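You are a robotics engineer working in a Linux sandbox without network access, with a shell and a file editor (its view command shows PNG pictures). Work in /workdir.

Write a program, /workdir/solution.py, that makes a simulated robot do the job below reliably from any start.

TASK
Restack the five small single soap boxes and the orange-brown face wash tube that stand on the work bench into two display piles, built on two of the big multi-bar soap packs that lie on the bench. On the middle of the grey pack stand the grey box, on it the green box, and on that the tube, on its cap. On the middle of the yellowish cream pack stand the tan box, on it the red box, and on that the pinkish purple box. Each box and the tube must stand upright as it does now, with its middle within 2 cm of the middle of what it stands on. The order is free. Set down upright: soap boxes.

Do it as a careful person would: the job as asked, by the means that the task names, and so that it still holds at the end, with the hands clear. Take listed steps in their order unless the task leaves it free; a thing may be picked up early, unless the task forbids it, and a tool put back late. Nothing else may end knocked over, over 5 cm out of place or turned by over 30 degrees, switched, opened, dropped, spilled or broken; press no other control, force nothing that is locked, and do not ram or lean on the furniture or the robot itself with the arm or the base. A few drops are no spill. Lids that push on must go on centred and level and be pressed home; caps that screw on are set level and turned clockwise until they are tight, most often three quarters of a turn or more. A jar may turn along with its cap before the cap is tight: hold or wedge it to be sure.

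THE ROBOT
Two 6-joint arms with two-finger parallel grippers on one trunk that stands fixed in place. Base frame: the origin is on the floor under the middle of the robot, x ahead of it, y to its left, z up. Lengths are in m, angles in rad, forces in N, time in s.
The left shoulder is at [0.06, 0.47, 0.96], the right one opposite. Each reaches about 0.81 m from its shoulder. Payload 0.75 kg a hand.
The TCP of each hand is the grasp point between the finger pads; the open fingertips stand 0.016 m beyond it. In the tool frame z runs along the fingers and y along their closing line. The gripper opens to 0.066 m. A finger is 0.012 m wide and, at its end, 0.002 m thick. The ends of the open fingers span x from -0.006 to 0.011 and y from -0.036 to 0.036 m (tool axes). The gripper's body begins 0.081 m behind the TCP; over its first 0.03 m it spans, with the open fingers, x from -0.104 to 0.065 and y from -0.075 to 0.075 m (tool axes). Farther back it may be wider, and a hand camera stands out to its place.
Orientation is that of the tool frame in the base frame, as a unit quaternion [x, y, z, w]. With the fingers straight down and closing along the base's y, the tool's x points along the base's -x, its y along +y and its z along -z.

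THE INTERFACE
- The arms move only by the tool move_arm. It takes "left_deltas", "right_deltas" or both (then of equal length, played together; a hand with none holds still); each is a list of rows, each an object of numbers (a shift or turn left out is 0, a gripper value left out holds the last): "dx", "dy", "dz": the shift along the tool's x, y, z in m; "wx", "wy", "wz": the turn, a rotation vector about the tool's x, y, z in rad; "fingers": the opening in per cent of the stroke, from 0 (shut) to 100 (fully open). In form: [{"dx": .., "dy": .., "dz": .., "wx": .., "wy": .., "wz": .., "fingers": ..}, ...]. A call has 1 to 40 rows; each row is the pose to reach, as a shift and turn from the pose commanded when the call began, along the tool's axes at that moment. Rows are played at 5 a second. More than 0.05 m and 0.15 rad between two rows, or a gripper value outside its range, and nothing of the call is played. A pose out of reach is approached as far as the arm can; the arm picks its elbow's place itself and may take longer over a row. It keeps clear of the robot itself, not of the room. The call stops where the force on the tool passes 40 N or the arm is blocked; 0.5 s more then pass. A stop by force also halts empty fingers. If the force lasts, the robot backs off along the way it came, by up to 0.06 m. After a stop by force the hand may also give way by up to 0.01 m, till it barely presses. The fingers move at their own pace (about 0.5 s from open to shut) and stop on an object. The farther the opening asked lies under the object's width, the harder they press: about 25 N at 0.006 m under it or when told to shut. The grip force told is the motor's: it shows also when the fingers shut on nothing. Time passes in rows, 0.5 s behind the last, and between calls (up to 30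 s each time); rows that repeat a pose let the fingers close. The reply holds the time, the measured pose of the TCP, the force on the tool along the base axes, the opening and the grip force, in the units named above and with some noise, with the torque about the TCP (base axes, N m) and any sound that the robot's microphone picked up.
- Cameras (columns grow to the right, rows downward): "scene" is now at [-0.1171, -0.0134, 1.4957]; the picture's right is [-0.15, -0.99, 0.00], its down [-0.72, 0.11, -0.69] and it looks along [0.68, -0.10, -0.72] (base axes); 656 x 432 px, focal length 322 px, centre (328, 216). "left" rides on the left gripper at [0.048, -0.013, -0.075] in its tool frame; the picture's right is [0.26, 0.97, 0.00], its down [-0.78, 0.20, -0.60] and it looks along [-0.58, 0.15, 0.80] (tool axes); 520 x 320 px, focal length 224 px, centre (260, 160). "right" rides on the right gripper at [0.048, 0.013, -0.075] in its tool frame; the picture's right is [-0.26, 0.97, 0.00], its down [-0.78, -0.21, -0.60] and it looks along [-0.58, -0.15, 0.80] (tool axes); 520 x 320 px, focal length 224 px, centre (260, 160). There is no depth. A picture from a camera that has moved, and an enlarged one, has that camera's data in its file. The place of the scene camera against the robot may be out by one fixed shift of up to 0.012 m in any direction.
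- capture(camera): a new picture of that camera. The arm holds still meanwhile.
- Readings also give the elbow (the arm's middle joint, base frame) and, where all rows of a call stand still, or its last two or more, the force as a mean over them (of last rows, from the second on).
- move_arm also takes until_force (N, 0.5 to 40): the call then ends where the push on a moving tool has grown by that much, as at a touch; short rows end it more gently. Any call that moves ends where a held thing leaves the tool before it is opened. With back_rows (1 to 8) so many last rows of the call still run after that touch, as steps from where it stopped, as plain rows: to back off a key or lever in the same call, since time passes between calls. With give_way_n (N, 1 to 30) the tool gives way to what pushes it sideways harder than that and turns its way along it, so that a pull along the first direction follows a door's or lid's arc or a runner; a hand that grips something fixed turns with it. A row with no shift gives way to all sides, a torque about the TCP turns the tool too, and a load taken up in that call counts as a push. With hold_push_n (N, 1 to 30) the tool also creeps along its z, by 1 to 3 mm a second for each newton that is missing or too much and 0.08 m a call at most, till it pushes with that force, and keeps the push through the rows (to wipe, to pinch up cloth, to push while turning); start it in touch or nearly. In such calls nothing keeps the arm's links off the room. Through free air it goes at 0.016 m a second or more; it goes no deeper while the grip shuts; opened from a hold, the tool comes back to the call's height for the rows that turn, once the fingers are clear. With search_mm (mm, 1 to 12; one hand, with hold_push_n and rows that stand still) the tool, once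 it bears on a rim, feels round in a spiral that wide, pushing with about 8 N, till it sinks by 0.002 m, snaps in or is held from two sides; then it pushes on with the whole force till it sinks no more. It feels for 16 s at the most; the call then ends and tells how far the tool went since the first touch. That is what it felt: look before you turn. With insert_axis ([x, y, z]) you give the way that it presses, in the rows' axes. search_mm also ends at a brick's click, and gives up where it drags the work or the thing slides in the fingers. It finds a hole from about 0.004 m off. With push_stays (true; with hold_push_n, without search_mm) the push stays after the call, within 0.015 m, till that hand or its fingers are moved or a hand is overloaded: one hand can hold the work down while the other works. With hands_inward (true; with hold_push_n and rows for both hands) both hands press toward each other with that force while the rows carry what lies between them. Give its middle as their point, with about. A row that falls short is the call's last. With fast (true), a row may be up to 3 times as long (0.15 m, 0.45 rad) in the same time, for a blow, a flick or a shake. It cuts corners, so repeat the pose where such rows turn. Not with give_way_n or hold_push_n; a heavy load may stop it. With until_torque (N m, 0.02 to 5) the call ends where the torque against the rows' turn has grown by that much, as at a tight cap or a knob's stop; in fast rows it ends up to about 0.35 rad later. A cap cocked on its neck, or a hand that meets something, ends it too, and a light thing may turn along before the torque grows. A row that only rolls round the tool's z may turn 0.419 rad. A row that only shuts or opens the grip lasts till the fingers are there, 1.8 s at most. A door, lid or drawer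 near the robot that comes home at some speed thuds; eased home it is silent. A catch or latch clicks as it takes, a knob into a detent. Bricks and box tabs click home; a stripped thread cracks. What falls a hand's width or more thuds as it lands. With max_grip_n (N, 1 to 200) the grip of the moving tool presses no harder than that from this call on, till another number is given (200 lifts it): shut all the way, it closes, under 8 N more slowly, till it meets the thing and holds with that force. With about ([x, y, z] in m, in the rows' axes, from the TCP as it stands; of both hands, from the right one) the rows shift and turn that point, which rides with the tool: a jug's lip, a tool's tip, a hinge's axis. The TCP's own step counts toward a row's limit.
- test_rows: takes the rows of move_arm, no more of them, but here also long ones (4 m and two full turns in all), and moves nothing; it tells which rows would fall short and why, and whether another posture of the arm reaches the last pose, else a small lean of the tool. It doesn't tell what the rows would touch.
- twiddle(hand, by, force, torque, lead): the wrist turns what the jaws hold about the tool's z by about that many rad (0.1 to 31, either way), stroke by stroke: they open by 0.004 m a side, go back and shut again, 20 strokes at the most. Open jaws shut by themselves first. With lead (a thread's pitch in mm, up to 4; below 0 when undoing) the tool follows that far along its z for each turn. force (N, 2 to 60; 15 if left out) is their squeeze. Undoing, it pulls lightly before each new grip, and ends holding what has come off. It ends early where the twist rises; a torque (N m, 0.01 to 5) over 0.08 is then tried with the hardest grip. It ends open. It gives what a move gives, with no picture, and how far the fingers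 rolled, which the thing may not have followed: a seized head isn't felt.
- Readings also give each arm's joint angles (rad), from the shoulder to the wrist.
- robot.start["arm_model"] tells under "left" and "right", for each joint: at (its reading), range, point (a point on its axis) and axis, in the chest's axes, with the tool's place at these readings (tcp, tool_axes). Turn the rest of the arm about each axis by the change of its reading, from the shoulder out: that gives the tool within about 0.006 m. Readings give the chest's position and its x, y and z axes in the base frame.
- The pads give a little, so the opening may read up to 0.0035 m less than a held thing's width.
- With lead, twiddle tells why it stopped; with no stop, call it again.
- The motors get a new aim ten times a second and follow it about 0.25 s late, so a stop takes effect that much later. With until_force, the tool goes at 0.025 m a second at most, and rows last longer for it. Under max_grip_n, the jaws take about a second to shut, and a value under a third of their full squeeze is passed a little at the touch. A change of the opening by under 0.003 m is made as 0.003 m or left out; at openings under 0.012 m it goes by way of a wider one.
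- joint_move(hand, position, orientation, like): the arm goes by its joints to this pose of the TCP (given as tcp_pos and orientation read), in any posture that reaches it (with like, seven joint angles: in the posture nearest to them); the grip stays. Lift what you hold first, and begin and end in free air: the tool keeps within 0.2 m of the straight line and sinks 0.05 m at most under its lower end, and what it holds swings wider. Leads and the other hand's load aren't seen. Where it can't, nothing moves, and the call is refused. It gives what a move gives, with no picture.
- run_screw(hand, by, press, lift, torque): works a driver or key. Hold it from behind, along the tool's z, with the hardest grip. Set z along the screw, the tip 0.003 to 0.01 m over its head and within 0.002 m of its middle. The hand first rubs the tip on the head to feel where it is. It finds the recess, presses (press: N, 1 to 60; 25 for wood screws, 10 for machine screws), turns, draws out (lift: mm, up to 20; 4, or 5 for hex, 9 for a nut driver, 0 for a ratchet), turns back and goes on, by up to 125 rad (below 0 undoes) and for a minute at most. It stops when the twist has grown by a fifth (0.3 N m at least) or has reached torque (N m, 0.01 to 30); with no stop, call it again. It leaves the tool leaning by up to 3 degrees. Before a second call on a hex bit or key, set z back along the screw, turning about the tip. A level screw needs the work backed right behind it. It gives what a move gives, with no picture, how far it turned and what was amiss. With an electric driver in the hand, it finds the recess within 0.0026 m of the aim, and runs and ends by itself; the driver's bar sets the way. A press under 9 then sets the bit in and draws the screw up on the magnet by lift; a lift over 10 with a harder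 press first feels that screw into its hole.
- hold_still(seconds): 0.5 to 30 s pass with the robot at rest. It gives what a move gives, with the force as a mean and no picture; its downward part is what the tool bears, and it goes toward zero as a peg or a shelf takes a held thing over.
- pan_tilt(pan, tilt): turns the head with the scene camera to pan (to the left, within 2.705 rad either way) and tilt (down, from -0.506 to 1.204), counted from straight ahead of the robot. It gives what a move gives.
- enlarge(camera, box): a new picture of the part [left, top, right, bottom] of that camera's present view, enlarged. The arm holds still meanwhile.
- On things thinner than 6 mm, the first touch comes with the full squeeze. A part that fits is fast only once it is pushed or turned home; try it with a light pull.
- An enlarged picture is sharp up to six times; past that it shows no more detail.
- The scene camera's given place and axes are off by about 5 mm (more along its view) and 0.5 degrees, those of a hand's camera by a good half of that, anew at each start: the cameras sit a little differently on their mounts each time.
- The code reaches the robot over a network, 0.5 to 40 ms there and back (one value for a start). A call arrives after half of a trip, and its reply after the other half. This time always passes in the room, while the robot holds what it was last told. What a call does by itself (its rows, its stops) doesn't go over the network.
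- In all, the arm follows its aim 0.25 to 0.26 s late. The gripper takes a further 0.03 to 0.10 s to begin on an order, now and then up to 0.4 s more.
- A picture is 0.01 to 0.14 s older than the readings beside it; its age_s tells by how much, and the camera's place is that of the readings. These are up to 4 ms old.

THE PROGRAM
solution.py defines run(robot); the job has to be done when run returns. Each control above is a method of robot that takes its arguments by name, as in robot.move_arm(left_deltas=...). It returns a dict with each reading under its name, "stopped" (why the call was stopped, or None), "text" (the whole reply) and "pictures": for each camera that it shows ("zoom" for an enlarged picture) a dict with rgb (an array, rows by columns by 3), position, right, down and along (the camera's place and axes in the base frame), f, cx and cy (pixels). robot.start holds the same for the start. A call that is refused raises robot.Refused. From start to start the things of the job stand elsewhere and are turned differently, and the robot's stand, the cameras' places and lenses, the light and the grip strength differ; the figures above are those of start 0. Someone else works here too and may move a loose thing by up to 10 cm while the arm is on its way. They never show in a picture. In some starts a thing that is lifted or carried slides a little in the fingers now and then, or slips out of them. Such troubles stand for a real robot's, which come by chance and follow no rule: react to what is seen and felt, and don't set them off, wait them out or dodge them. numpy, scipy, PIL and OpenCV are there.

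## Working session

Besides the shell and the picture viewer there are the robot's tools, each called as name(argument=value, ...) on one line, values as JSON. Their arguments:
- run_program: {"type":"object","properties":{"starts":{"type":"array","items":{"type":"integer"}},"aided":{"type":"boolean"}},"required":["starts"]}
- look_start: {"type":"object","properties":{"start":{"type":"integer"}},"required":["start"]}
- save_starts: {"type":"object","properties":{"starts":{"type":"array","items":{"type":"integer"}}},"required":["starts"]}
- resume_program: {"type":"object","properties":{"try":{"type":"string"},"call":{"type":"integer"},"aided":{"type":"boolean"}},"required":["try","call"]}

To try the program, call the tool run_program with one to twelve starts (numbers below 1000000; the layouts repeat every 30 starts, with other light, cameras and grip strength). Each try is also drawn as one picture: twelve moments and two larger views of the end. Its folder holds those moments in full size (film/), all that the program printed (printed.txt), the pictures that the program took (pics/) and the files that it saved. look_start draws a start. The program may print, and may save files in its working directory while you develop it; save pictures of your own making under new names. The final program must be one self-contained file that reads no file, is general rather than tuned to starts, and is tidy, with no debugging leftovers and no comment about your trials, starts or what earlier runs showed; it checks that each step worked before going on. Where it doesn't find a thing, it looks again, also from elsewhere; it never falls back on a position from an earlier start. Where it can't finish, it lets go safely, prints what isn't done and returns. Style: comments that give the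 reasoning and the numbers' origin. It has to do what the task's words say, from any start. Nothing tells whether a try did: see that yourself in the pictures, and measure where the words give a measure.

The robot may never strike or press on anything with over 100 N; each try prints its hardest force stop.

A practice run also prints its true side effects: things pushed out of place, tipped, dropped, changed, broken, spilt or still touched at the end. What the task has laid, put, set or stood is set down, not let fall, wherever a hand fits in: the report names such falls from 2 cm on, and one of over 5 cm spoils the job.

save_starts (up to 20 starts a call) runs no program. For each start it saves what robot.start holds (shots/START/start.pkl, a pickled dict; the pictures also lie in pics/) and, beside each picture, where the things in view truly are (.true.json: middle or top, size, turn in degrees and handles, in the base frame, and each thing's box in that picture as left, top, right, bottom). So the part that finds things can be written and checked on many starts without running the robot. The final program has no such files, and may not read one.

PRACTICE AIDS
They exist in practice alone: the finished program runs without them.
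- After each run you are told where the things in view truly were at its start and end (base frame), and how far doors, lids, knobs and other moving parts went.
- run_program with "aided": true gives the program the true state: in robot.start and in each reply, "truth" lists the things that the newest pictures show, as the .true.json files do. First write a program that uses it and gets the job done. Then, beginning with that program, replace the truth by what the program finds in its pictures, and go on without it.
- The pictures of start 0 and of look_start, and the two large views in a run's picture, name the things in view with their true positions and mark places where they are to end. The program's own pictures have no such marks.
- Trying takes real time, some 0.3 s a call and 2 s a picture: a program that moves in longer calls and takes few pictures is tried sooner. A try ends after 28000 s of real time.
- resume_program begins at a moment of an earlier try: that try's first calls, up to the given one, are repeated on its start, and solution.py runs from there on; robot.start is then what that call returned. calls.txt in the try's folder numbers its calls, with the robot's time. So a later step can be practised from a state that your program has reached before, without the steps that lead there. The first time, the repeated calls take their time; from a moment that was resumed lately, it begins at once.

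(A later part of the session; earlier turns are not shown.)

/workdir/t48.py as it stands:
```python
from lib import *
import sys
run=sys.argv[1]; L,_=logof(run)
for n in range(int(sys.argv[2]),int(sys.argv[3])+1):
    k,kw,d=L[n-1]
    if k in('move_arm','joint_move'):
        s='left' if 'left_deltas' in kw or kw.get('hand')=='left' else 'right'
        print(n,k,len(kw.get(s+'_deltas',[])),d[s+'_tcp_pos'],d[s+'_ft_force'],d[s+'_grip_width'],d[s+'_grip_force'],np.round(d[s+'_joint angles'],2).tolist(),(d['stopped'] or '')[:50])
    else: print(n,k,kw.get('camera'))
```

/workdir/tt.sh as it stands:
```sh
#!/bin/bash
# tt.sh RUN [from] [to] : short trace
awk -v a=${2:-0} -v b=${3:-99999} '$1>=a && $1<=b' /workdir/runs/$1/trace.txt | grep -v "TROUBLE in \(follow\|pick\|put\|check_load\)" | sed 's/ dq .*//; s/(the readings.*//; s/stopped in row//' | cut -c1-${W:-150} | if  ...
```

```bash
cd /workdir && cat odd.sh && ./odd.sh 027; W=150 ./tt.sh 027_start142 | grep -n -i -B12 -A25 "left the tool" | head -90
```

```text
#!/bin/bash
# odd.sh RUNPREFIX : the unusual lines of each run
for d in /workdir/runs/$1_*; do r=$(basename $d); echo == $r; W=130 /workdir/tt.sh $r | grep -v " plan \|PUT\|still .* b\(0.[5-9]\|1\)\|PICK\|SAYS Both\|real" | awk '/truth/{k=$5$6; if(k==p){next}; p=k} {print}' | head -${N:-14}; grep "  load" $d/trace.txt | awk '{o=$0; gsub(/[\[\]|]/," "); if (($4^2+$5^2+$6^2)>25 || $7^2+$8^2+$9^2>25) print o}' | cut -c1-120; grep "  sight" $d/trace.txt | grep -v dq | awk '{o=$0; sub(/.*\[/,""); gsub(/[\[\]|]/," "); if (($1^2+$2^2+$3^2)>25) print o}' | cut -c1-120; done
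== 027_start140
266 296.1   still purple box b0.00 a0 r0.47 err [ 2.3 -0.7 -0.3] tilt 0/0.0
358 403.4   still purple box b0.00 a0 r0.47 err [ 1.9 -0.9 -0.3] tilt 0/0.0
415 455.5   still tube b0.14 a0 r0.47 err [-2.1  0.8  0. ] tilt 0/0.0
== 027_start141
 32  26.5   still green box b0.00 a0 r0.47 err [ 0.9  0.2 -0.3] tilt 0/0.0
317 340.2   still purple box b0.00 a0 r0.47 err [-0.7 -0.7 -0.3] tilt 0/0.0
== 027_start142
271 288.4 !! stopped  6 (right hand): the held thing left the tool; the commanded pose is now the measured one
272 289.1 TROUBLE in fetch the right arm fell short ( 6 (right hand): the held thing left the tool; the commanded pose is now the 
272 289.1 SAYS Trouble: the right arm fell short ( 6 (right hand): the held thing left the tool; the commanded pose is now the mea
286 297.0   find purple box 1.87 known err [-2.1  0.3 -0.3] tilt 0/0.0 [0.457, -0.231, 0.882] 0
== 027_start143
== 027_start144
 34  26.2   still green box b0.00 a0 r0.47 err [-0.8  0.1 -0.3] tilt 0/0.0
320 314.4   still tube b0.45 a6 r0.48 err [-1.3 -0.7  0. ] tilt 0/0.0
177 181.5   load [5.4 0.6 4.9|-0.0 -4.9 0.0] b1.09 a22 w36.4 err [ 0.6  0.8 -0.6] tilt 5/5.0
== 027_start145
5-107 112.0 plan tan box -> tan box 4.4 48
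6-111 120.3 PICK left tan box lean 60 head -90 [ 0.  0. 12.] 0.066
7-128 137.7 PUT [613.5  10.5 937.5]
8-156 157.8 plan green box -> green box 1.3 48
9-160 165.7 PICK left green box lean 45 head 90 [0. 0. 0.] 0.066
10-163 169.8   still tube b0.80 a1 r0.47 err [3.4 0.3 0. ] tilt 0/0.0
11-178 187.9 PUT [ 606.5  266.1 1004.5]
12-206 207.4 plan red box -> red box 25.9 48
13-209 219.4 PICK right red box lean 60 head 89 [-18.   0.  12.] 0.066
14-226 238.2 PUT [ 615.5   10.3 1001.5]
15-258 261.1 plan purple box -> purple box 11.9 48
16-261 275.7 PICK right purple box lean 68 head 90 [-18.   0.  12.] 0.066
17:271 288.4 !! stopped  6 (right hand): the held thing left the tool; the commanded pose is now the measured one
18:272 289.1 TROUBLE in fetch the right arm fell short ( 6 (right hand): the held thing left the tool; the commanded pose is now the measured one) b1.25 
19:272 289.1 SAYS Trouble: the right arm fell short ( 6 (right hand): the held thing left the tool; the commanded pose is now the measured one).
20-286 297.0   find purple box 1.87 known err [-2.1  0.3 -0.3] tilt 0/0.0 [0.457, -0.231, 0.882] 0
21-286 297.0 plan purple box -> purple box 15.1 48
22-289 312.4 PICK right purple box lean 68 head 87 [-18.   0.  12.] 0.066
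23-307 332.0 PUT [ 619.5   11.6 1065.5]
24-339 354.4 plan tube -> tube 3.1 48
25-342 362.3 PICK left tube lean 60 head -92 [  0.   0. -12.] 0.066
26-360 382.9 PUT [ 610.2  265.9 1121.5]
27-385 401.9 SAYS Both piles stand.
28-385 401.9 real 515 s, cpu 103 s, pictures 241, mem 621
```

```bash
cd /workdir && cat src/30_things.py
```

```text
# ---------------------------------------------------------------- things, and how they are seen

PRINT_SCALES = (0.002, 0.0009)          # the patterns repeat every 10 mm, letters are 1 mm strokes
SKIN_STEP = 0.0016                      # the print is kept at points this far apart
UNSEEN = 0.25                           # a hidden edge scores as much as a line drawn at random
REFUTED, CONFIRMED, CERTAIN = 0.3, 0.47, 0.75    # degrees of evidence


class Thing:
    """One of the job's things: its form, its colours, where it is and the print seen on it."""

    def __init__(self, name, size, shape, *colours):
        self.name, self.size, self.shape, self.colours = name, np.array(size), shape, np.array(colours)
        self.is_box, self.is_pack, self.is_tube = (name.endswith(kind) for kind in ("box", "pack", "tube"))
        # Its axes as it stands upright, and in the ways it may be laid: a box on either end or
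        # flat, the tube on either side, where it slopes 5 degrees onto its crimp.
        quarters = [(0, 1, 0), (1, 0, 0)] * self.is_box + [(1.06, 0, 0)] * self.is_tube
        self.rests = [[np.eye(3)]] + [list(turn(np.outer([1, -1], axis) * np.pi / 2)) for axis in quarters]
        # How it may be found. The tube rolls onto a corner of its crimp, or has one end on something.
        self.lies = [rests[0] for rests in self.rests]
        if self.is_tube:
            self.lies[1:] = [turn([slope, 0, 0]) @ turn(roll * UP)
                             for slope, roll in ((1.66, 0.23), (1.66, -0.23), (1.38, 0), (1.15, 0), (1.9, 0))]
        self.pose = self.last = None
        self.alarms = 0         # how often it seemed gone, and was not
        self.way_up_known = True
        self.spots, self.spot_normals = shape.surface(0.011)
        self.skin, self.skin_normals = shape.surface(SKIN_STEP)
        self.print = np.zeros((len(self.skin), len(PRINT_SCALES)), np.float32)
        self.sharpness = np.zeros(len(self.skin))       # 0 where the print is not yet known

    @property
    def position(self):
        return self.pose[:3, 3]

    def lose(self):
        """It is no longer known where it is, only where it was last."""
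        if self.pose is not None:
            self.pose, self.last, self.alarms = None, self.pose, 0

    def turn_over(self):
        """Its top is what was taken for its bottom."""
        self.pose = self.pose @ frame((0, 0, 0), turn([0, np.pi, 0]))
        self.sharpness[:] = 0


def job_things():
    """Sizes in m. Colours (lightness, redness, yellowness against the bench top) are the
    medians of a face that looks up, of one that looks sideways and of the tube's cap. The drawn
    outlines are a little smaller than the things: boxes have eased edges, packs lie in clear film."""
    box = (0.09, 0.037, 0.064), cuboid(0.0895, 0.0364, 0.0634)
    things = [
        Thing("red box", *box, (-0.26, 0.29, 0.25), (-0.79, 0.37, 0.29)),
        Thing("purple box", *box, (-0.16, 0.17, -0.04), (-0.65, 0.23, -0.02)),
        Thing("tan box", *box, (-0.17, 0.12, 0.23), (-0.59, 0.10, 0.25)),
        Thing("green box", *box, (-0.06, -0.03, 0.17), (-0.51, -0.01, 0.19)),
        Thing("tube", (0.064, 0.044, 0.17), tube_shape(),
              (-0.45, 0.36, 0.42), (-0.82, 0.39, 0.45), (-1.3, 0.18, 0.17)),
        Thing("cream pack", (0.081, 0.138, 0.056), cuboid(0.078, 0.134, 0.055),
              (-0.19, 0.02, 0.10), (-0.48, 0.04, 0.17)),
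        Thing("grey pack", (0.072, 0.132, 0.059), cuboid(0.069, 0.128, 0.058),
              (-0.20, 0.0, -0.02), (-0.50, 0.0, 0.0)),
        Thing("grey box", *box, (-0.03, -0.03, -0.02), (-0.68, -0.01, -0.01)),
    ]
    return {thing.name: thing for thing in things}


def distances(view, others):
    """A picture of how far off the nearest of the others is; 9 m where there is none."""
    image = np.full(view.size[::-1], 9, np.float32)
    for other, where in sorted(others, key=lambda pair: -norm(pair[1][:3, 3] - view.eye)):
        if ((apply(where, other.shape.corners) - view.eye) @ view.pose[:3, 2]).min() > 0.01:
            cv2.fillConvexPoly(image, silhouette(view, other, where), norm(where[:3, 3] - view.eye))
    return image


def unhidden(view, pose, others):
    """A picture that is 1 where neither the robot nor a nearer thing is in the way."""
    return view.clear * (distances(view, others) > norm(pose[:3, 3] - view.eye) - 1e-5)


def distance_to(thing, pose, points):
    """Signed distance from the points to the thing; the tube counts as a stack of rounded slabs."""
    local = (points - pose[:3, 3]) @ pose[:3, :3]
    half, rounding = thing.size / 2, np.zeros(1)
    if thing.is_tube:
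        a, b = (np.interp(local[..., 2] + half[2], TUBE_SECTIONS[:, 0], TUBE_SECTIONS[:, k]) for k in (1, 2))
        half, rounding = np.stack([a - b, 0 * b, b * 0 + half[2] - b], -1), b
    beyond = np.abs(local) - half
    return norm(np.maximum(beyond, 0)) + np.minimum(beyond.max(-1), 0) - rounding


def silhouette(view, thing, pose):
    return view.hull(apply(pose, thing.shape.corners))


def facing(view, pose, points, normals):
    """Cosine between the faces' normals and the way to the camera."""
    return (unit(view.eye - apply(pose, points)) * (normals @ np.swapaxes(pose[..., :3, :3], -1, -2))).sum(-1)


def likeness(features, colour):
    """0 to 1: how well features agree with a colour. The bare bench is as pale as
    some of the things, but those are printed all over."""
    vivid = np.hypot(*colour[1:])
    off = ((features[..., 0] - colour[0]) / 0.25) ** 2
    # Light thrown back by the bench washes vivid colours out more or less, but leaves their hue.
    along, tolerance = unit(colour[1:]), 0.028 + 0.17 * vivid
    change = features[..., 1:3] - colour[1:]
    off += (change @ along / (tolerance + 0.25 * vivid ** 2)) ** 2
    off += (change @ [along[1], -along[0]] / tolerance) ** 2
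    return np.exp(-off / 2) * np.clip((features[..., 3] - 0.015) / 0.025 + (vivid > 0.3), 0, 1)


def likeness_maps(view, thing, scale):
    """Pictures of the likeness to each of the thing's colours, and last to any of them."""
    if thing.name not in view.cache:
        maps = [likeness(view.features(scale), colour) for colour in thing.colours]
        maps = np.dstack(maps + [np.max(maps, axis=0)]).astype(np.float32)
        view.cache[thing.name] = np.where(view.clear[..., None] > 0, maps, np.float32(0.3))
    return view.cache[thing.name]


def colour_score(view, thing, poses, scale, depth):
    """For each pose, the share of the thing's faces that shows its colours. depth is the picture
    of the other things' distances: their colours are no sign of a thing behind them."""
    maps, scores = likeness_maps(view, thing, scale), []
    for some in np.array_split(poses, len(poses) // 500 + 1):
        pixels = view.project(apply(some, thing.spots))
        weight = np.maximum(facing(view, some, thing.spots, thing.spot_normals), 0)
        sideways = some[:, 2, :3] @ thing.spot_normals.T < 0.7
        colour = np.where(thing.is_tube & (thing.spots[:, 2] < CAP - thing.size[2] / 2), 2, sideways)
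        value = np.take_along_axis(sample(maps, pixels), colour[..., None], -1)[..., 0]
        seen = view.holds(pixels) & (sample(depth, pixels) > norm(some[:, None, :3, 3] - view.eye))
        scores.append((np.where(seen, value, 0.2) * weight).sum(1) / weight.sum(1))
    return np.concatenate(scores)


def edge_points(view, thing, pose, step):
    """Points on the thing's seen edges, their pixels, the ways along and (outward) across
    the edges in the picture, and which of them are outline."""
    points, ways, outline = thing.shape.edges(pose, view.eye, step)
    pixels = view.project(apply(pose, points))
    along = unit(view.project(apply(pose, points + 1e-4 * ways)) - pixels)
    across = along[:, ::-1] * [1, -1]
    across *= np.where(((pixels - pixels.mean(0)) * across).sum(1, keepdims=True) < 0, -1, 1)
    return points, pixels, along, across, outline


def outline_score(view, thing, pose, poses, width, scale, free=None):
    """For each of the poses near pose: how much of its edges the picture shows within width,
    and how much more of the thing's colours lie just inside its outline than outside."""
    points, _, along, across, outline = edge_points(view, thing, pose, 0.005)
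    near = view.scale(pose[:3, 3])
    reach = max(width * near, 0.8)
    image = view.blurred(0.6 * reach)
    pixels = view.project(apply(poses, points))
    # A true edge keeps its sign over some millimetres; the print's little steps do not.
    step = contrast(sum(sample(image, pixels + k * near * along + reach * across)
                        - sample(image, pixels + k * near * along - reach * across)
                        for k in (-0.003, 0, 0.003)) / 3)
    seen = view.holds(pixels) * sample(view.clear if free is None else free, pixels)
    edges = (seen * step / (step + 0.2) + (1 - seen) * UNSEEN).mean(-1)
    alike = likeness_maps(view, thing, scale)[..., -1].copy()
    rim, out = pixels[:, outline], near * across[outline]
    drop = seen[:, outline] * (sample(alike, rim - 0.005 * out) - sample(alike, rim + 0.008 * out))
    return edges + 0.5 * drop.mean(-1)


def known_print(view, thing, pose, stride=1):
    """Indices of the learnt skin points that face the camera."""
    known = np.flatnonzero(thing.sharpness > 0)[::stride]
    return known[facing(view, pose, thing.skin[known], thing.skin_normals[known]) > 0.25]


def print_score(view, thing, pose, poses, level, free=None):
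    """For each of the poses near pose, the correlation of the learnt print with the
    picture and the area of print (m^2) that it rests on."""
    known = known_print(view, thing, pose, 3)
    image = view.detail(PRINT_SCALES[level] * view.scale(pose[:3, 3]))
    pixels = view.project(apply(poses, thing.skin[known]))
    seen = view.holds(pixels) * sample(view.clear if free is None else free, pixels)
    value, learnt = sample(image, pixels), thing.print[known, level]
    power = np.sqrt((seen * value ** 2).sum(-1) * (seen * learnt ** 2).sum(-1))
    # The 5 keeps a few points from agreeing by chance.
    return (seen * value * learnt).sum(-1) / (power + 5), seen.sum(-1) * 3 * SKIN_STEP ** 2


def trust(area):
    """0 to 1: the weight of so much print. A box's end, 24 cm^2, earns 0.7."""
    return area / (area + 1e-3)


def learn_print(view, thing, pose, others):
    """Keep the print of those parts of the thing that this view shows best so far."""
    pixels = view.project(apply(pose, thing.skin))
    scale = view.scale(pose[:3, 3])
    free = cv2.erode(unhidden(view, pose, others), square(2 * int(0.002 * scale) + 1))
    cosine = facing(view, pose, thing.skin, thing.skin_normals)
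    sharpness = cosine * scale * ((cosine > 0.25) & view.holds(pixels) & (sample(free, pixels) > 0.99))
    better = sharpness > 1.6 * thing.sharpness      # learning it anew each time would let it drift
    if better.any():
        for level, size in enumerate(PRINT_SCALES):
            thing.print[better, level] = sample(view.detail(size * scale), pixels[better])
        thing.sharpness[better] = sharpness[better]


def misfit(view, thing, pose, others, reach):
    """A function that tells how badly a pose within reach of this one explains the picture:
    the gaps from the thing's edges to the picture's, and the differences of the print."""
    scale, free = view.scale(pose[:3, 3]), unhidden(view, pose, others)
    points, pixels, along, across, _ = edge_points(view, thing, pose, 0.003)
    seen = view.holds(pixels) & (sample(free, pixels) > 0.99)
    points, pixels, along, across = points[seen], pixels[seen], along[seen], across[seen]
    radius = max(2, int(round(reach * scale)))
    offsets = np.arange(-radius - 2, radius + 3)
    lines = pixels[:, None] + offsets[:, None] * across[:, None]
    profile = np.mean([sample(view.blurred(0.7), lines + k * scale * along[:, None])
                       for k in span(0.0012, 0.0006)], axis=0)
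    strength, offsets = contrast(profile[:, 2:] - profile[:, :-2]), offsets[1:-1]
    best = (strength * np.exp(-0.5 * (offsets / radius) ** 2))[:, 1:-1].argmax(1) + 1
    before, peak, after = (strength[np.arange(len(best)), best + k] for k in (-1, 0, 1))
    fraction = np.clip(0.5 * (before - after) / np.minimum(before - 2 * peak + after, -1e-6), -1, 1)
    found = pixels + (offsets[best] + fraction)[:, None] * across
    weight = peak / (peak + 0.1) / (0.4 + 0.3 * radius)

    level = 0 if reach > 0.002 else 1
    known = known_print(view, thing, pose, 2)
    pixels = view.project(apply(pose, thing.skin[known]))
    known = known[view.holds(pixels) & (sample(free, pixels) > 0.99)]
    image = view.detail(PRINT_SCALES[level] * scale) if len(known) else view.clear
    skin, learnt = thing.skin[known], thing.print[known, level]

    def residuals(trial):
        gaps = ((view.project(apply(trial, points)) - found) * across).sum(1) * weight
        prints = smooth_sample(image, view.project(apply(trial, skin))) - learnt
        return np.r_[0.5 * gaps / np.sqrt(1 + np.abs(gaps)), 0.3 * prints]   # far gaps count little
    return residuals


def smooth_sample(image, pixels):
    """As sample, but free of its 1/32 pixel steps, so that it can be differentiated."""
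    return map_coordinates(image, pixels[:, ::-1].T, order=1, mode="nearest")


def fit(sights, poses_of, spread, start=None, reaches=(0.003, 0.0015, 0.001)):
    """The parameters that best explain the sights, a list of (view, thing, others).
    poses_of gives a pose for each sight; spread is how far from zero a parameter may be expected."""
    values = np.zeros(len(spread)) if start is None else start
    for reach in reaches:
        terms = [misfit(view, thing, pose, others, reach)
                 for (view, thing, others), pose in zip(sights, poses_of(values))]

        def residuals(change):
            trial = values + change
            misfits = [term(pose) for term, pose in zip(terms, poses_of(trial))]
            return np.concatenate(misfits + [trial / spread])

        values = values + least_squares(residuals, 0 * spread, x_scale=spread, max_nfev=8, ftol=1e-3).x
    return values


def doubt(shift, angle):
    """The spread of a step that may be off by so much along and about each axis."""
    return np.r_[[shift] * 3, [angle] * 3]


def peaks(scores, places, count, apart):
    """Indices of the best scores whose places lie apart from each other."""
    chosen, scores = [], scores.astype(float)
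    while len(chosen) < count and np.isfinite(scores.max()):
        chosen.append(scores.argmax())
        scores[norm(places - places[chosen[-1]]) < apart] = -np.inf
    return chosen


def slide(values):
    """The step of a thing that moves by x, y and yaw on a level face."""
    values = np.asarray(values, float)
    return np.concatenate([values[..., :2], np.zeros(values.shape[:-1] + (3,)), values[..., 2:]], -1)


def rest_height(thing, axes):
    """How far the thing's middle is over its lowest point."""
    return -(thing.shape.corners @ axes[2]).min()


def on_bench(thing):
    return thing.position[2] - rest_height(thing, thing.pose[:3, :3]) < BENCH_Z + 0.012


def home_in(view, thing, pose, known, scale, stages):
    """Shift and turn the pose on its level face to the best score for outline and colours, and
    return both. Each stage gives the reach and step of the shifts, then those of the turns."""
    free, depth = unhidden(view, pose, known), distances(view, known)
    for shift, step, yaw, yaw_step in stages:
        trials = []
        for turned in nudge(pose, slide(grid([0], [0], span(yaw, yaw_step)))):
            near = nudge(turned, slide(grid(span(shift, step), span(shift, step), [0])))
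            scores = outline_score(view, thing, turned, near, 0.0006 * (1 + 1000 * step), scale, free)
            trials.append((scores.max(), near[scores.argmax()]))
        scores, best = map(np.array, zip(*trials))
        scores = scores + 0.5 * colour_score(view, thing, best, scale, depth)
        pose = best[scores.argmax()]
    return scores.max(), pose


def search(view, thing, rest, places, known):
    """Likely poses of the thing at any of the places, lying as rest has it: (score, pose), best
    first. known are the other things with their poses: it cannot be where they are."""
    places = places + rest_height(thing, rest) * UP
    for other, where in known:
        places = places[distance_to(other, where, places) > 0.012]
    if not len(places):
        return []
    scale, depth, pixels = view.scale(places.mean(0)), distances(view, known), view.project(places)
    alike = likeness_maps(view, thing, scale)[..., -1]
    alike = np.where(sample(depth, pixels) > norm(places - view.eye),
                     *(sample(blur(image, 0.012 * scale), pixels) for image in (alike, alike * (depth > 8))))
    places = places[alike >= max(np.sort(alike)[-2000:][0], 0.4 * alike.max())]
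    poses = nudge(frame((0, 0, 0), rest), np.c_[np.repeat(places, 12, 0), np.zeros((12 * len(places), 2)),
                                                np.tile(np.arange(12) * np.pi / 6, len(places))])
    two_ended = thing.is_tube and rest[2, 2] < 0.9      # else half a turn leaves its outline the same
    if not two_ended:
        poses = poses.reshape(-1, 12, 4, 4)[:, :6].reshape(-1, 4, 4)
    stages = [(0.02, 0.004, np.pi if two_ended else np.pi / 2, np.pi / 18),
              (0.006, 0.002, 0.2, 0.05), (0.002, 0.001, 0.04, 0.02)]
    results = [home_in(view, thing, poses[index], known, scale, stages)
               for index in peaks(colour_score(view, thing, poses, scale, depth), poses[:, :3, 3], 5, 0.04)]
    return sorted(results, key=lambda result: -result[0])


def evidence(view, thing, pose, others):
    """How well the picture bears the pose out, and how much of the thing (m^2) it shows.
    A true pose gives the print a correlation of 0.5 to 0.9, a false one under 0.3; a crisp
    outline adds to that. The tube is mostly plain, so there the outline has the first word."""
    free, scale = unhidden(view, pose, others), view.scale(pose[:3, 3])
    pixels = edge_points(view, thing, pose, 0.005)[1]
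    share = (view.holds(pixels) * sample(free, pixels)).mean()
    outline = outline_score(view, thing, pose, pose[None], 0.001, scale, free)[0]
    outline = (outline - UNSEEN * (1 - share)) / max(share, 0.3)
    (match,), (area,) = print_score(view, thing, pose, pose[None], 1, free)
    if thing.is_tube:
        return outline + 0.6 * (match - 0.55) * trust(area), share ** 3 * thing.size[0] * thing.size[2]
    return match + max(0.0, outline - 0.55), area


def track(view, thing, guess, reach, others, spread, about=None):
    """The thing's pose, sought up to reach to either side of the guess as the camera sees it.
    spread is the doubt in the guess (shifts, and turns about that point), for what the
    picture leaves open."""
    about = guess[:3, 3] if about is None else about
    distance = norm(guess[:3, 3] - view.eye)
    ray = (guess[:3, 3] - view.eye) / distance
    side = unit(np.cross(ray, view.pose[:3, 1]))
    swings = np.array([side, np.cross(ray, side)]) / distance
    scale, free = view.scale(guess[:3, 3]), unhidden(view, guess, others)

    def around(pose, shift, step, width, level=0):
        turns = grid(span(shift, step), span(shift, step)) @ swings
        poses = nudge(pose, np.c_[0 * turns, turns], view.eye)
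        match, area = print_score(view, thing, pose, poses, level, free)
        return poses, outline_score(view, thing, pose, poses, width, scale, free) + match * trust(area)

    poses, scores = around(guess, reach, 0.0025, 0.003)
    scores += 0.5 * colour_score(view, thing, poses, scale, distances(view, others))
    scores -= 0.1 * ((poses[:, :3, 3] - guess[:3, 3]) ** 2).sum(1) / reach ** 2
    depths = [0] if distance > 0.5 or reach < 0.01 else span(0.012, 0.012)   # from afar depth hardly shows
    found = []
    for index in peaks(scores, poses[:, :3, 3], 3, 0.008):
        trials = []
        for depth, roll in grid(depths, span(0.06, 0.06)):
            near, values = around(nudge(poses[index], np.r_[depth * ray, roll * ray]), 0.003, 0.0015, 0.002)
            trials.append((values.max(), near[values.argmax()]))
        start = difference(guess, max(trials, key=lambda trial: trial[0])[1], about)
        step = fit([(view, thing, others)], lambda step: [nudge(guess, step, about)], spread, start)
        pose = nudge(guess, step, about)
        found.append((around(pose, 0, 1, 0.001, 1)[1][0], pose))
        belief, area = evidence(view, thing, pose, others)
        if belief > CERTAIN and area > 2e-3:
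            break
    return max(found, key=lambda result: result[0])[1]


def settle_on_level(view, thing, pose, others):
    """The pose refined by shifts and turns on the level face that the thing is on.
    A tube that lies there may also slope and roll."""
    loose = 0.1 if thing.is_tube and tilt(pose) > 0.5 else 1e-4

    def poses_of(step):
        moved = nudge(pose, slide(step[:3])) @ frame((0, 0, 0), turn([step[3], 0, step[4]]))
        rise = rest_height(thing, moved[:3, :3]) - rest_height(thing, pose[:3, :3])
        return [shifted(moved, rise * UP)]

    return poses_of(fit([(view, thing, others)], poses_of, np.array([0.01, 0.01, 0.1, loose, loose])))[0]


def verify(view, thing, others):
    """The evidence that the thing is where it was, the area shown and its exact pose."""
    def judged(pose):
        return (*evidence(view, thing, pose, others), pose)

    # With its top hidden, the fit may slide onto the edge of what hides it.
    belief, area, pose = max(judged(thing.pose), judged(settle_on_level(view, thing, thing.pose, others)),
                             key=lambda result: result[0])
    # Print that is off by a whole period (10 mm on a box, a 27 mm bar in a pack) still gives
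    # up to 0.8. It is found out by a place nearby that does better.
    if REFUTED < belief < 0.85 and area > 1.5e-3:
        stages = [(0.032, 0.004, 0.3, 0.1), (0.004, 0.002, 0.08, 0.04)]
        rival = home_in(view, thing, pose, others, view.scale(thing.position), stages)[1]
        rival_belief, rival_area, _ = judged(settle_on_level(view, thing, rival, others))
        if rival_belief > max(belief + 0.1, CONFIRMED) and rival_area > 1.5e-3:
            belief = 0.0
    return belief, area, pose


def way_up(view, box, others):
    """Above 0 if the box's z points to its top, below 0 if to its bottom, 0 if that can't be
    seen. Top and bottom look alike, but each large face has a white label or bar code that
    covers the band 15 mm below its middle, and not the band 15 mm above."""
    side = unit(view.eye - box.position) @ box.pose[:3, 1]
    band = grid(span(0.019, 0.0005), [np.sign(side) * box.shape.half[1]], 0.0154 + span(0.0012, 0.0006))
    pixels = view.project(apply(box.pose, np.array([band * [1, 1, -1], band])))
    seen = view.holds(pixels) * sample(unhidden(view, box.pose, others), pixels)
    if abs(side) < 0.2 or seen.mean() < 0.9:
        return 0.0
    light, red, yellow = np.moveaxis(sample(view.blurred(0.0004 * view.scale(box.position)), pixels), -1, 0)
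    white = light - 2 * np.hypot(red, yellow)
    below, above = np.percentile(white, 90, axis=1) + 0.5 * white.mean(1)   # the bars darken the mean
    return below - above


def recognise(view, thing, pose, others):
    """The score and the exact pose of a thing that a wider picture suggests at pose. Its outline
    fits several ways round; the print that fits best adds to the score, while faces that were
    never seen count neither for nor against."""
    scale, free = view.scale(pose[:3, 3]), unhidden(view, pose, others)
    pose = home_in(view, thing, pose, others, scale, [(0.008, 0.002, 0.12, 0.04)])[1]
    halves = [(0, 0, 0), (0, 0, np.pi)] + [(np.pi, 0, 0), (0, np.pi, 0)] * thing.is_box
    results = []
    for half in halves if thing.sharpness.any() else halves[:1]:
        way = settle_on_level(view, thing, pose @ frame((0, 0, 0), turn(half)), others)
        (match,), (area,) = print_score(view, thing, way, way[None], 1, free)
        score = home_in(view, thing, way, others, scale, [(0, 0.0007, 0, 1)])[0]
        results.append((score + (match - 0.3) * trust(area / 3), way))
    return max(results, key=lambda result: result[0])


def track_in_hand(view, thing, hand, held, others):
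    """The pose of a thing that was at held in the hand, and may have slid and turned since."""
    scale, free = view.scale(hand[:3, 3]), unhidden(view, hand @ held, others)
    # The pads centre the thing and square it up, except that the tube may spin on its narrow
    # sides. Only from close by can a camera tell better than the pads.
    axis = np.abs(held[1, :3]).argmax()
    spin = 0.5 * (thing.is_tube and axis == 0)
    square_up = np.cross(held[:3, axis], [0, np.sign(held[1, axis]), 0]) * (spin == 0)
    held = nudge(held, np.r_[0, -held[1, 3], 0, square_up])
    sway = 0.003 if norm(view.eye - hand[:3, 3]) < 0.2 else 0.0002

    def spun(pose, angle):
        return pose @ frame((0, 0, 0), turn(angle * UP))

    def scan(pose, shifts, swings, spins, width):
        trials = []
        for swing, angle in grid(swings, spins):
            turned = nudge(spun(pose, angle), np.r_[0, 0, 0, swing * hand[:3, 1]], hand[:3, 3])
            near = nudge(turned, np.c_[shifts, 0 * shifts])
            scores = (outline_score(view, thing, turned, near, width, scale, free)
                      + print_score(view, thing, turned, near, 0, free)[0])
            trials.append((scores.max(), near[scores.argmax()]))
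        return max(trials, key=lambda trial: trial[0])[1]

    def refine(pose):
        shifts = grid(span(0.004, 0.002), span(sway, 0.0015), span(0.004, 0.002)) @ hand[:3, :3].T
        local = np.linalg.inv(hand) @ scan(pose, shifts, span(0.05, 0.025), span(spin, 0.125), 0.0015)

        def poses_of(step):
            return [hand @ spun(nudge(local, step[:6]), step[6])]

        pose, = poses_of(fit([(view, thing, others)], poses_of,
                             np.array([0.003, sway, 0.003, 0.003, 0.05, 0.003, 0.001 + spin / 5])))
        return evidence(view, thing, pose, others)[0], pose

    found = [refine(hand @ held)]
    if found[0][0] < CERTAIN:
        # It slides downward, at most until it leaves the fingertips, or up where it is set on something.
        aside = unit(np.cross(hand[:3, 1], UP))
        down = np.cross(hand[:3, 1], aside)
        shifts = grid(span(0.015, 0.0025), np.arange(-0.02, 0.056, 0.0025)) @ [aside, down]
        found.append(refine(scan(hand @ held, shifts, span(0.7, 0.07), span(0.7 * spin, 0.35), 0.0025)))
    return max(found, key=lambda result: result[0])[1]
```

```bash
cd /workdir && cat src/35_scene.py
```

```text
# ---------------------------------------------------------------- the bench as the head sees it

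HEAD_TILT = 0.8                         # centres the reachable part of the bench
CELL = 0.01
MAP_X, MAP_Y = np.arange(0.1, 1.0, CELL), np.arange(-0.95, 0.95, CELL)
CELLS = grid(MAP_X, MAP_Y, BENCH_Z + np.arange(30) * CELL).reshape(len(MAP_X), len(MAP_Y), -1, 3)
MID_BENCH = np.array([0.47, 0.0, BENCH_Z])
FOUND = 0.78    # score for outline, colours and print: true finds reach 0.8 to 1.8, look-alikes 0.5 to 0.75


class Scene:
    """Where the job's things are, what else is on the bench, and the pictures that tell."""

    def __init__(self, robot, arms):
        self.robot, self.arms = robot, arms
        self.things = job_things()
        self.correction = np.eye(4)     # of the scene camera's given pose
        self.white = self.plain = self.on_bench = None
        self.filled = self.clutter = self.was_bare = None
        self.walls = BENCH_Y

    def placed(self, but=None):
        return [(thing, thing.pose) for thing in self.things.values()
                if thing.pose is not None and thing is not but]

    def obstacles(self, but=None):
        """As placed, but a thing that is not found may still be where it was last."""
        return self.placed(but) + [(thing, thing.last) for thing in self.missing()
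                                   if thing.last is not None and thing is not but]

    def missing(self):
        return [thing for thing in self.things.values() if thing.pose is None]

    def view(self, picture):
        view = View(picture, self.correction, self.white)
        for arm in self.arms:
            arm.mask_in(view)
        return view

    def aim_head(self):
        self.robot.pan_tilt(pan=0.0, tilt=HEAD_TILT)
        self.robot.hold_still(seconds=0.5)
        self.plain = self.view(self.robot.capture(camera="scene")["pictures"]["scene"])

    def enlarged(self, middle, width):
        size = np.array([width, width * self.plain.size[1] / self.plain.size[0]])
        corner = np.round(np.clip(middle - size / 2, 0, self.plain.size - size))
        box = np.r_[corner, corner + np.round(size)]
        return self.robot.enlarge(camera="scene", box=[int(side) for side in box])["pictures"]["zoom"]

    def close_up(self, thing, pose, margin=0.02):
        """The thing and margin around it, enlarged by up to six times."""
        pixels = self.plain.project(apply(pose, thing.shape.corners))
        size = np.ptp(pixels, axis=0) + 2 * margin * self.plain.scale(pose[:3, 3])
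        width = max(110, int(size[0]), int(size[1] * self.plain.size[0] / self.plain.size[1]))
        return self.view(self.enlarged((pixels.min(0) + pixels.max(0)) / 2, width))

    def overview(self):
        """A strip across the whole bench, joined from three enlargements."""
        row = self.plain.project(MID_BENCH + 0.02 * UP)[1]
        tiles = [self.enlarged(np.array([column, row]), 287) for column in (143.5, 325.5, 507.5)]
        lefts = [int(round(tiles[0]["cx"] - tile["cx"])) for tile in tiles]
        height, width = tiles[0]["rgb"].shape[:2]
        strip = np.zeros((height, lefts[-1] + width, 3), np.uint8)
        for left, tile in zip(lefts, tiles):
            strip[:, left:left + width] = tile["rgb"]
        view = self.view(dict(tiles[0], rgb=strip))
        self.white = view.white
        return view

    def map_bench(self, view):
        """The bench's outline is the hull of the bare patches that reach into the work area."""
        pixels = view.project(CELLS[:, :, 0])
        bare = sample(view.bare(view.scale(MID_BENCH)), pixels) * view.holds(pixels)
        patches = cv2.morphologyEx(bare, cv2.MORPH_OPEN, square(3))
        _, labels = cv2.connectedComponents(patches, connectivity=4)
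        middle = labels[np.ix_((MAP_X > 0.45) & (MAP_X < 0.7), np.abs(MAP_Y) < 0.55)]
        large = [label for label in np.unique(middle[middle > 0]) if (middle == label).sum() > 40]
        if not large:
            raise Trouble("the bench is not in sight")
        cells = np.argwhere(np.isin(labels, large))
        self.walls = MAP_Y[cells[:, 1].min()], MAP_Y[cells[:, 1].max()]
        cells = np.r_[cells, np.c_[np.full(len(cells), len(MAP_X) - 1), cells[:, 1]]]   # it goes on behind
        hull = cv2.convexHull(cells[:, ::-1].astype(np.int32))
        self.on_bench = cv2.fillConvexPoly(np.zeros_like(bare), hull, 1)

    def map_clutter(self, view):
        """Mark the cells that other things may fill: columns up from the bench, as far as the line
        of sight keeps meeting something that is neither bare bench nor of the job. The job's
        things may hide the foot of a low one (10 cm); taller things would show beside them."""
        scale = view.scale(MID_BENCH)
        bare, ours = view.bare(scale), np.zeros(view.size[::-1], np.uint8)
        room = cv2.erode(self.on_bench, square(7)) > 0
        for thing, pose in self.placed():
            cv2.fillConvexPoly(ours, silhouette(view, thing, pose), 1)
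            room &= distance_to(thing, pose, CELLS[:, :, 2]) > 0.025
        ours = cv2.dilate(ours, square(0.024 * scale))      # with their shadows
        # Marks under 12 mm wide are scratches and stains.
        other = cv2.morphologyEx((1 - bare) * (1 - ours), cv2.MORPH_OPEN, square(0.012 * scale))
        pixels = view.project(CELLS)
        met, hidden = sample(other, pixels) > 0, sample(ours, pixels) > 0
        met &= np.logical_and.accumulate(met | hidden, axis=2) & room[..., None]
        met[..., 10:] &= met[..., :1]
        filled = np.logical_or.accumulate(met[..., ::-1], axis=2)[..., ::-1]
        # What was seen empty stays so, unless something has been put there or has gone astray.
        if self.filled is not None and not self.missing():
            come = cv2.morphologyEx((met[..., 0] & self.was_bare).astype(np.uint8), cv2.MORPH_OPEN, square(2))
            filled &= self.filled | (cv2.dilate(come, square(3)) > 0)[..., None]
        self.was_bare = sample(bare, pixels[:, :, 0]) > 0
        self.set_clutter(filled)

    def carve(self, view, scale):
        """A hand's camera looks from the side, and shows many of those cells to be empty."""
        cells = CELLS[self.filled]
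        pixels = view.project(cells)
        empty = sample(cv2.erode(view.bare(scale), square(0.008 * scale)), pixels) * view.holds(pixels) > 0
        filled = self.filled.copy()
        filled[self.filled] = ~empty | (norm(cells - view.eye) > 0.4)
        self.set_clutter(np.logical_and.accumulate(filled, axis=2))

    def set_clutter(self, filled):
        """Keep the distance to the nearest filled cell, for each cell of the room over the bench."""
        self.filled = filled
        empty = np.pad(~filled, ((0, 0), (0, 0), (0, 20)), constant_values=True)
        self.clutter = (distance_transform_edt(empty) - 1) * CELL

    def look_up(self, table, points):
        """The entries of a table over MAP_X, MAP_Y (and the heights) at these points."""
        cells = np.round((points - [MAP_X[0], MAP_Y[0], BENCH_Z]) / CELL).astype(int)[..., :table.ndim]
        return table[tuple(np.moveaxis(np.clip(cells, 0, np.array(table.shape) - 1), -1, 0))]

    def bench_places(self):
        places = grid(np.arange(*BENCH_X, 0.007), np.arange(*BENCH_Y, 0.007), [BENCH_Z])
        return places[self.look_up(self.on_bench, places) > 0]

    def haunts(self, thing, view, closer):
        """Pictures, ways to rest and places in which to seek a thing: on the bench and on what
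        stands near its last place, upright first and then knocked over."""
        places = self.bench_places()
        levels = [(view, places[view.holds(view.project(places))])]
        for other, where in self.placed(thing):
            near = thing.last is None or norm((where - thing.last)[:2, 3]) < 0.2
            if near and not (other.is_tube or thing.is_pack):
                top = where[:3, 3] + rest_height(other, -where[:3, :3]) * UP
                levels.append((closer(thing, frame(top + thing.size[2] / 2 * UP), 0.05),
                               top + grid(span(0.05, 0.005), span(0.05, 0.005), [0])))
        return [(view, lie, places) for lie in thing.lies for view, places in levels]

    def find(self, thing, haunts, closer):
        """Seek the thing and check the likeliest places in the views that closer gives.
        Sets its pose, or None; returns the view that showed it."""
        known, found = self.placed(thing), [(FOUND, None, None)]
        for view, rest, places in haunts:
            results = search(view, thing, rest, places, known)
            for score, pose in results[:2]:
                if score > max(results[0][0] - 0.15, FOUND / 2):
                    view = closer(thing, pose)
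                    found.append((*recognise(view, thing, pose, known), view))
            if max(result[0] for result in found) > 1.1:        # beyond doubt
                break
        _, thing.pose, view = max(found, key=lambda result: result[0])
        return view

    def find_again(self, thing, view, closer):
        """Seek a thing that has gone astray. It may have turned, so its print is learnt anew."""
        view = self.find(thing, self.haunts(thing, view, closer), closer)
        if view is None:
            return
        thing.sharpness[:] = 0
        if thing.is_box:
            # A box that was only shifted is still upright; of one that fell, its label has to tell.
            if tilt(thing.pose) > 3:
                thing.turn_over()
            last = thing.pose if thing.last is None else thing.last
            if max(tilt(last), tilt(thing.pose)) > 0.3 or last[2, 3] - thing.position[2] > 0.02:
                thing.way_up_known = False
        self.study(view, thing)

    def study(self, view, thing):
        """Learn from a view of the thing which way up it is, if that is in doubt, and its print."""
        others = self.placed(thing)
        if not thing.way_up_known:
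            lead = way_up(view, thing, others)
            thing.way_up_known = abs(lead) > 0.06
            if lead < -0.06:
                thing.turn_over()
        learn_print(view, thing, thing.pose, others)

    def calibrate(self, views):
        """The camera's height and level are given some 10 mm and 0.5 degrees off, which would
        skew the piles. The boxes' known size and upright stand show both errors."""
        things = [thing for thing, _ in self.placed() if thing.is_box]
        eye = self.plain.eye

        def moved(values):      # the bench as seen from the given pose of the camera
            return nudge(np.eye(4), np.r_[0, 0, values[:3], 0], eye)

        def stands(values):
            return [nudge(thing.pose, slide(step)) for thing, step in zip(things, values[3:].reshape(-1, 3))]

        values = fit([(views[thing.name], thing, self.placed(thing)) for thing in things],
                     lambda values: [moved(values) @ pose for pose in stands(values)],
                     np.r_[0.008, 0.004, 0.004, np.tile([0.03, 0.03, 0.1], len(things))],
                     reaches=(0.002, 0.0012, 0.001, 0.001))
        change = np.linalg.inv(moved(values))
        self.correction = change @ self.correction
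        for view in [self.plain, *views.values()]:
            view.pose = change @ view.pose
        for thing, pose in self.placed():
            middle = apply(change, thing.position[None])[0]
            ray = middle - self.plain.eye
            thing.pose = frame(middle + ray * (pose[2, 3] - middle[2]) / ray[2], pose[:3, :3])
        return change

    def first_survey(self):
        """Find everything standing upright, true the camera, and learn the things' print."""
        overview = self.overview()
        self.map_bench(overview)
        haunts = [(overview, np.eye(3), self.bench_places())]
        views = {name: self.find(thing, haunts, self.close_up) for name, thing in self.things.items()}
        views = {name: view for name, view in views.items() if self.things[name].pose is not None}
        overview.pose = self.calibrate(views) @ overview.pose
        for name, view in views.items():
            thing = self.things[name]
            thing.pose = settle_on_level(view, thing, thing.pose, self.placed(thing))
            learn_print(view, thing, thing.pose, self.placed(thing))
        self.map_bench(overview)
        self.map_clutter(overview)

    def still_there(self, thing):
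        """The evidence of a close-up that the thing is where it was; its pose is refined then.
        A thing that is hidden gets the benefit of the doubt."""
        view = self.close_up(thing, thing.pose)
        belief, area, pose = verify(view, thing, self.placed(thing))
        if belief > CONFIRMED and area > 1.5e-3:
            thing.pose = pose
            self.study(view, thing)
        return belief if area > 6e-4 else CONFIRMED

    def check_near(self, point, reach, but=None):
        """Make sure that nothing that stood within reach of the point has been moved meanwhile.
        After two false alarms over a thing, it is the arm's shadow rather than the thing."""
        for thing, pose in self.placed(but):
            near = norm((pose[:3, 3] - point)[:2]) < reach
            if near and thing.alarms < 2 and self.still_there(thing) < REFUTED:
                thing.alarms += 1
                raise Trouble(f"the {thing.name} is no longer where it was")

    def refresh(self, but=None):
        """Check on every thing, and seek anew those that are not where they were, from below up."""
        for thing, _ in self.placed(but):
            if self.still_there(thing) < CONFIRMED:
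                thing.lose()
        overview = self.overview()
        for thing in sorted(self.missing(), key=lambda thing: 0 if thing.last is None else thing.last[2, 3]):
            self.find_again(thing, overview, self.close_up)
        if but is None:     # else an arm is over the bench
            self.map_clutter(overview)
```

```bash
cd /workdir && awk '$1>=258 && $1<=290' runs/027_start142/trace.txt | cut -c1-190; python t48.py 027_start142 261 275
```

```text
258 261.1 plan purple box -> purple box 11.9 48
261 275.7   sight purple box [-0.1 -0.1 -0.7|-0.1 0.4 0.0] purpx1.30/57 red x1.06/22 tan x0.96/55 creak0.50/41 dq [ 0.1  0.2 -0.1 -0.8  1.4 -0.8] [11.1  3.4 -1.1  2.1 -0.9 -3.6]
261 275.7 PICK right purple box lean 68 head 90 [-18.   0.  12.] 0.066
264 280.8   sight purple box [-0.3 -0.0 -0.2|-0.0 0.0 0.0] purpx1.30/23
266 282.5   sight purple box [0.0 0.2 0.1|0.0 -0.0 0.0] purpx1.44/23
268 284.2   sight purple box [0.2 0.2 0.1|0.1 -0.0 0.0] purpx1.32/23
270 285.7   load [0.2 -1.0 0.4|0.1 1.7 0.2] b1.25 a22 w36.3 err [-2.5  0.2 -1.1] tilt 0/1.7
271 288.4 !! stopped stopped in row 6 (right hand): the held thing left the tool; the commanded pose is now the measured one
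272 289.1 TROUBLE in follow the right arm fell short (stopped in row 6 (right hand): the held thing left the tool; the commanded pose is now the measured one) b1.25 a22
272 289.1 TROUBLE in pick the right arm fell short (stopped in row 6 (right hand): the held thing left the tool; the commanded pose is now the measured one) b1.25 a22
272 289.1 TROUBLE in fetch the right arm fell short (stopped in row 6 (right hand): the held thing left the tool; the commanded pose is now the measured one) b1.25 a22
272 289.1 SAYS Trouble: the right arm fell short (stopped in row 6 (right hand): the held thing left the tool; the commanded pose is now the measured one).
286 297.0   find purple box 1.87 known err [-2.1  0.3 -0.3] tilt 0/0.0 [0.457, -0.231, 0.882] 0
286 297.0 plan purple box -> purple box 15.1 48
289 312.4   sight purple box [0.2 -0.3 -0.3|-0.1 0.3 0.0] purpx1.27/33 red x1.02/23 tan x1.00/55 creak0.49/40 dq [ 0.1  0.3 -0.1 -0.8  1.7 -0.8] [11.9  3.5 -1.   2.2 -1.  -3.6]
289 312.4 PICK right purple box lean 68 head 87 [-18.   0.  12.] 0.066
261 capture right
262 move_arm 16 [0.4595, -0.3105, 0.9224] [3.5, -0.4, 4.9] 0.066 0.0 [-0.06, 0.43, 0.0, 1.92, 1.26, 1.31, -2.31] 
263 enlarge scene
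264 capture right
265 move_arm 4 [0.4598, -0.2844, 0.9097] [3.7, -1.2, 4.7] 0.066 0.0 [0.0, 0.45, 0.0, 1.92, 1.32, 1.25, -2.33] 
266 capture right
267 move_arm 5 [0.4599, -0.2454, 0.8954] [-11.9, -2.5, 4.3] 0.066 0.0 [0.1, 0.49, 0.0, 1.92, 1.4, 1.18, -2.34] 
268 capture right
269 move_arm 2 [0.4613, -0.2453, 0.8956] [-12.3, -1.5, 3.7] 0.0363 33.0 [0.1, 0.49, 0.0, 1.92, 1.4, 1.18, -2.34] 
270 capture right
271 move_arm 6 [0.4612, -0.2445, 0.9313] [-3.2, -0.8, 0.2] 0.0 22.6 [0.11, 0.41, 0.0, 1.91, 1.36, 1.2, -2.25] stopped in row 6 (right hand): the held thing left
272 joint_move 0 [0.4612, -0.2445, 0.9314] [-4.1, 1.3, -2.9] 0.0 23.2 [0.11, 0.41, 0.0, 1.91, 1.36, 1.2, -2.25] 
273 move_arm 6 [0.461, -0.2448, 0.9828] [-1.6, 1.2, -8.4] 0.0 22.9 [0.1, 0.3, 0.0, 1.87, 1.31, 1.23, -2.09] 
274 move_arm 24 [0.2486, -0.4717, 1.1669] [1.0, 2.2, -8.8] 0.066 0.1 [-0.02, -0.52, 0.0, 1.7, 0.02, 1.92, -0.01] 
275 joint_move 0 [0.2473, -0.4716, 1.1681] [4.7, -0.9, -0.2] 0.066 0.0 [-0.02, -0.53, 0.0, 1.69, 0.02, 1.92, -0.01] 
```

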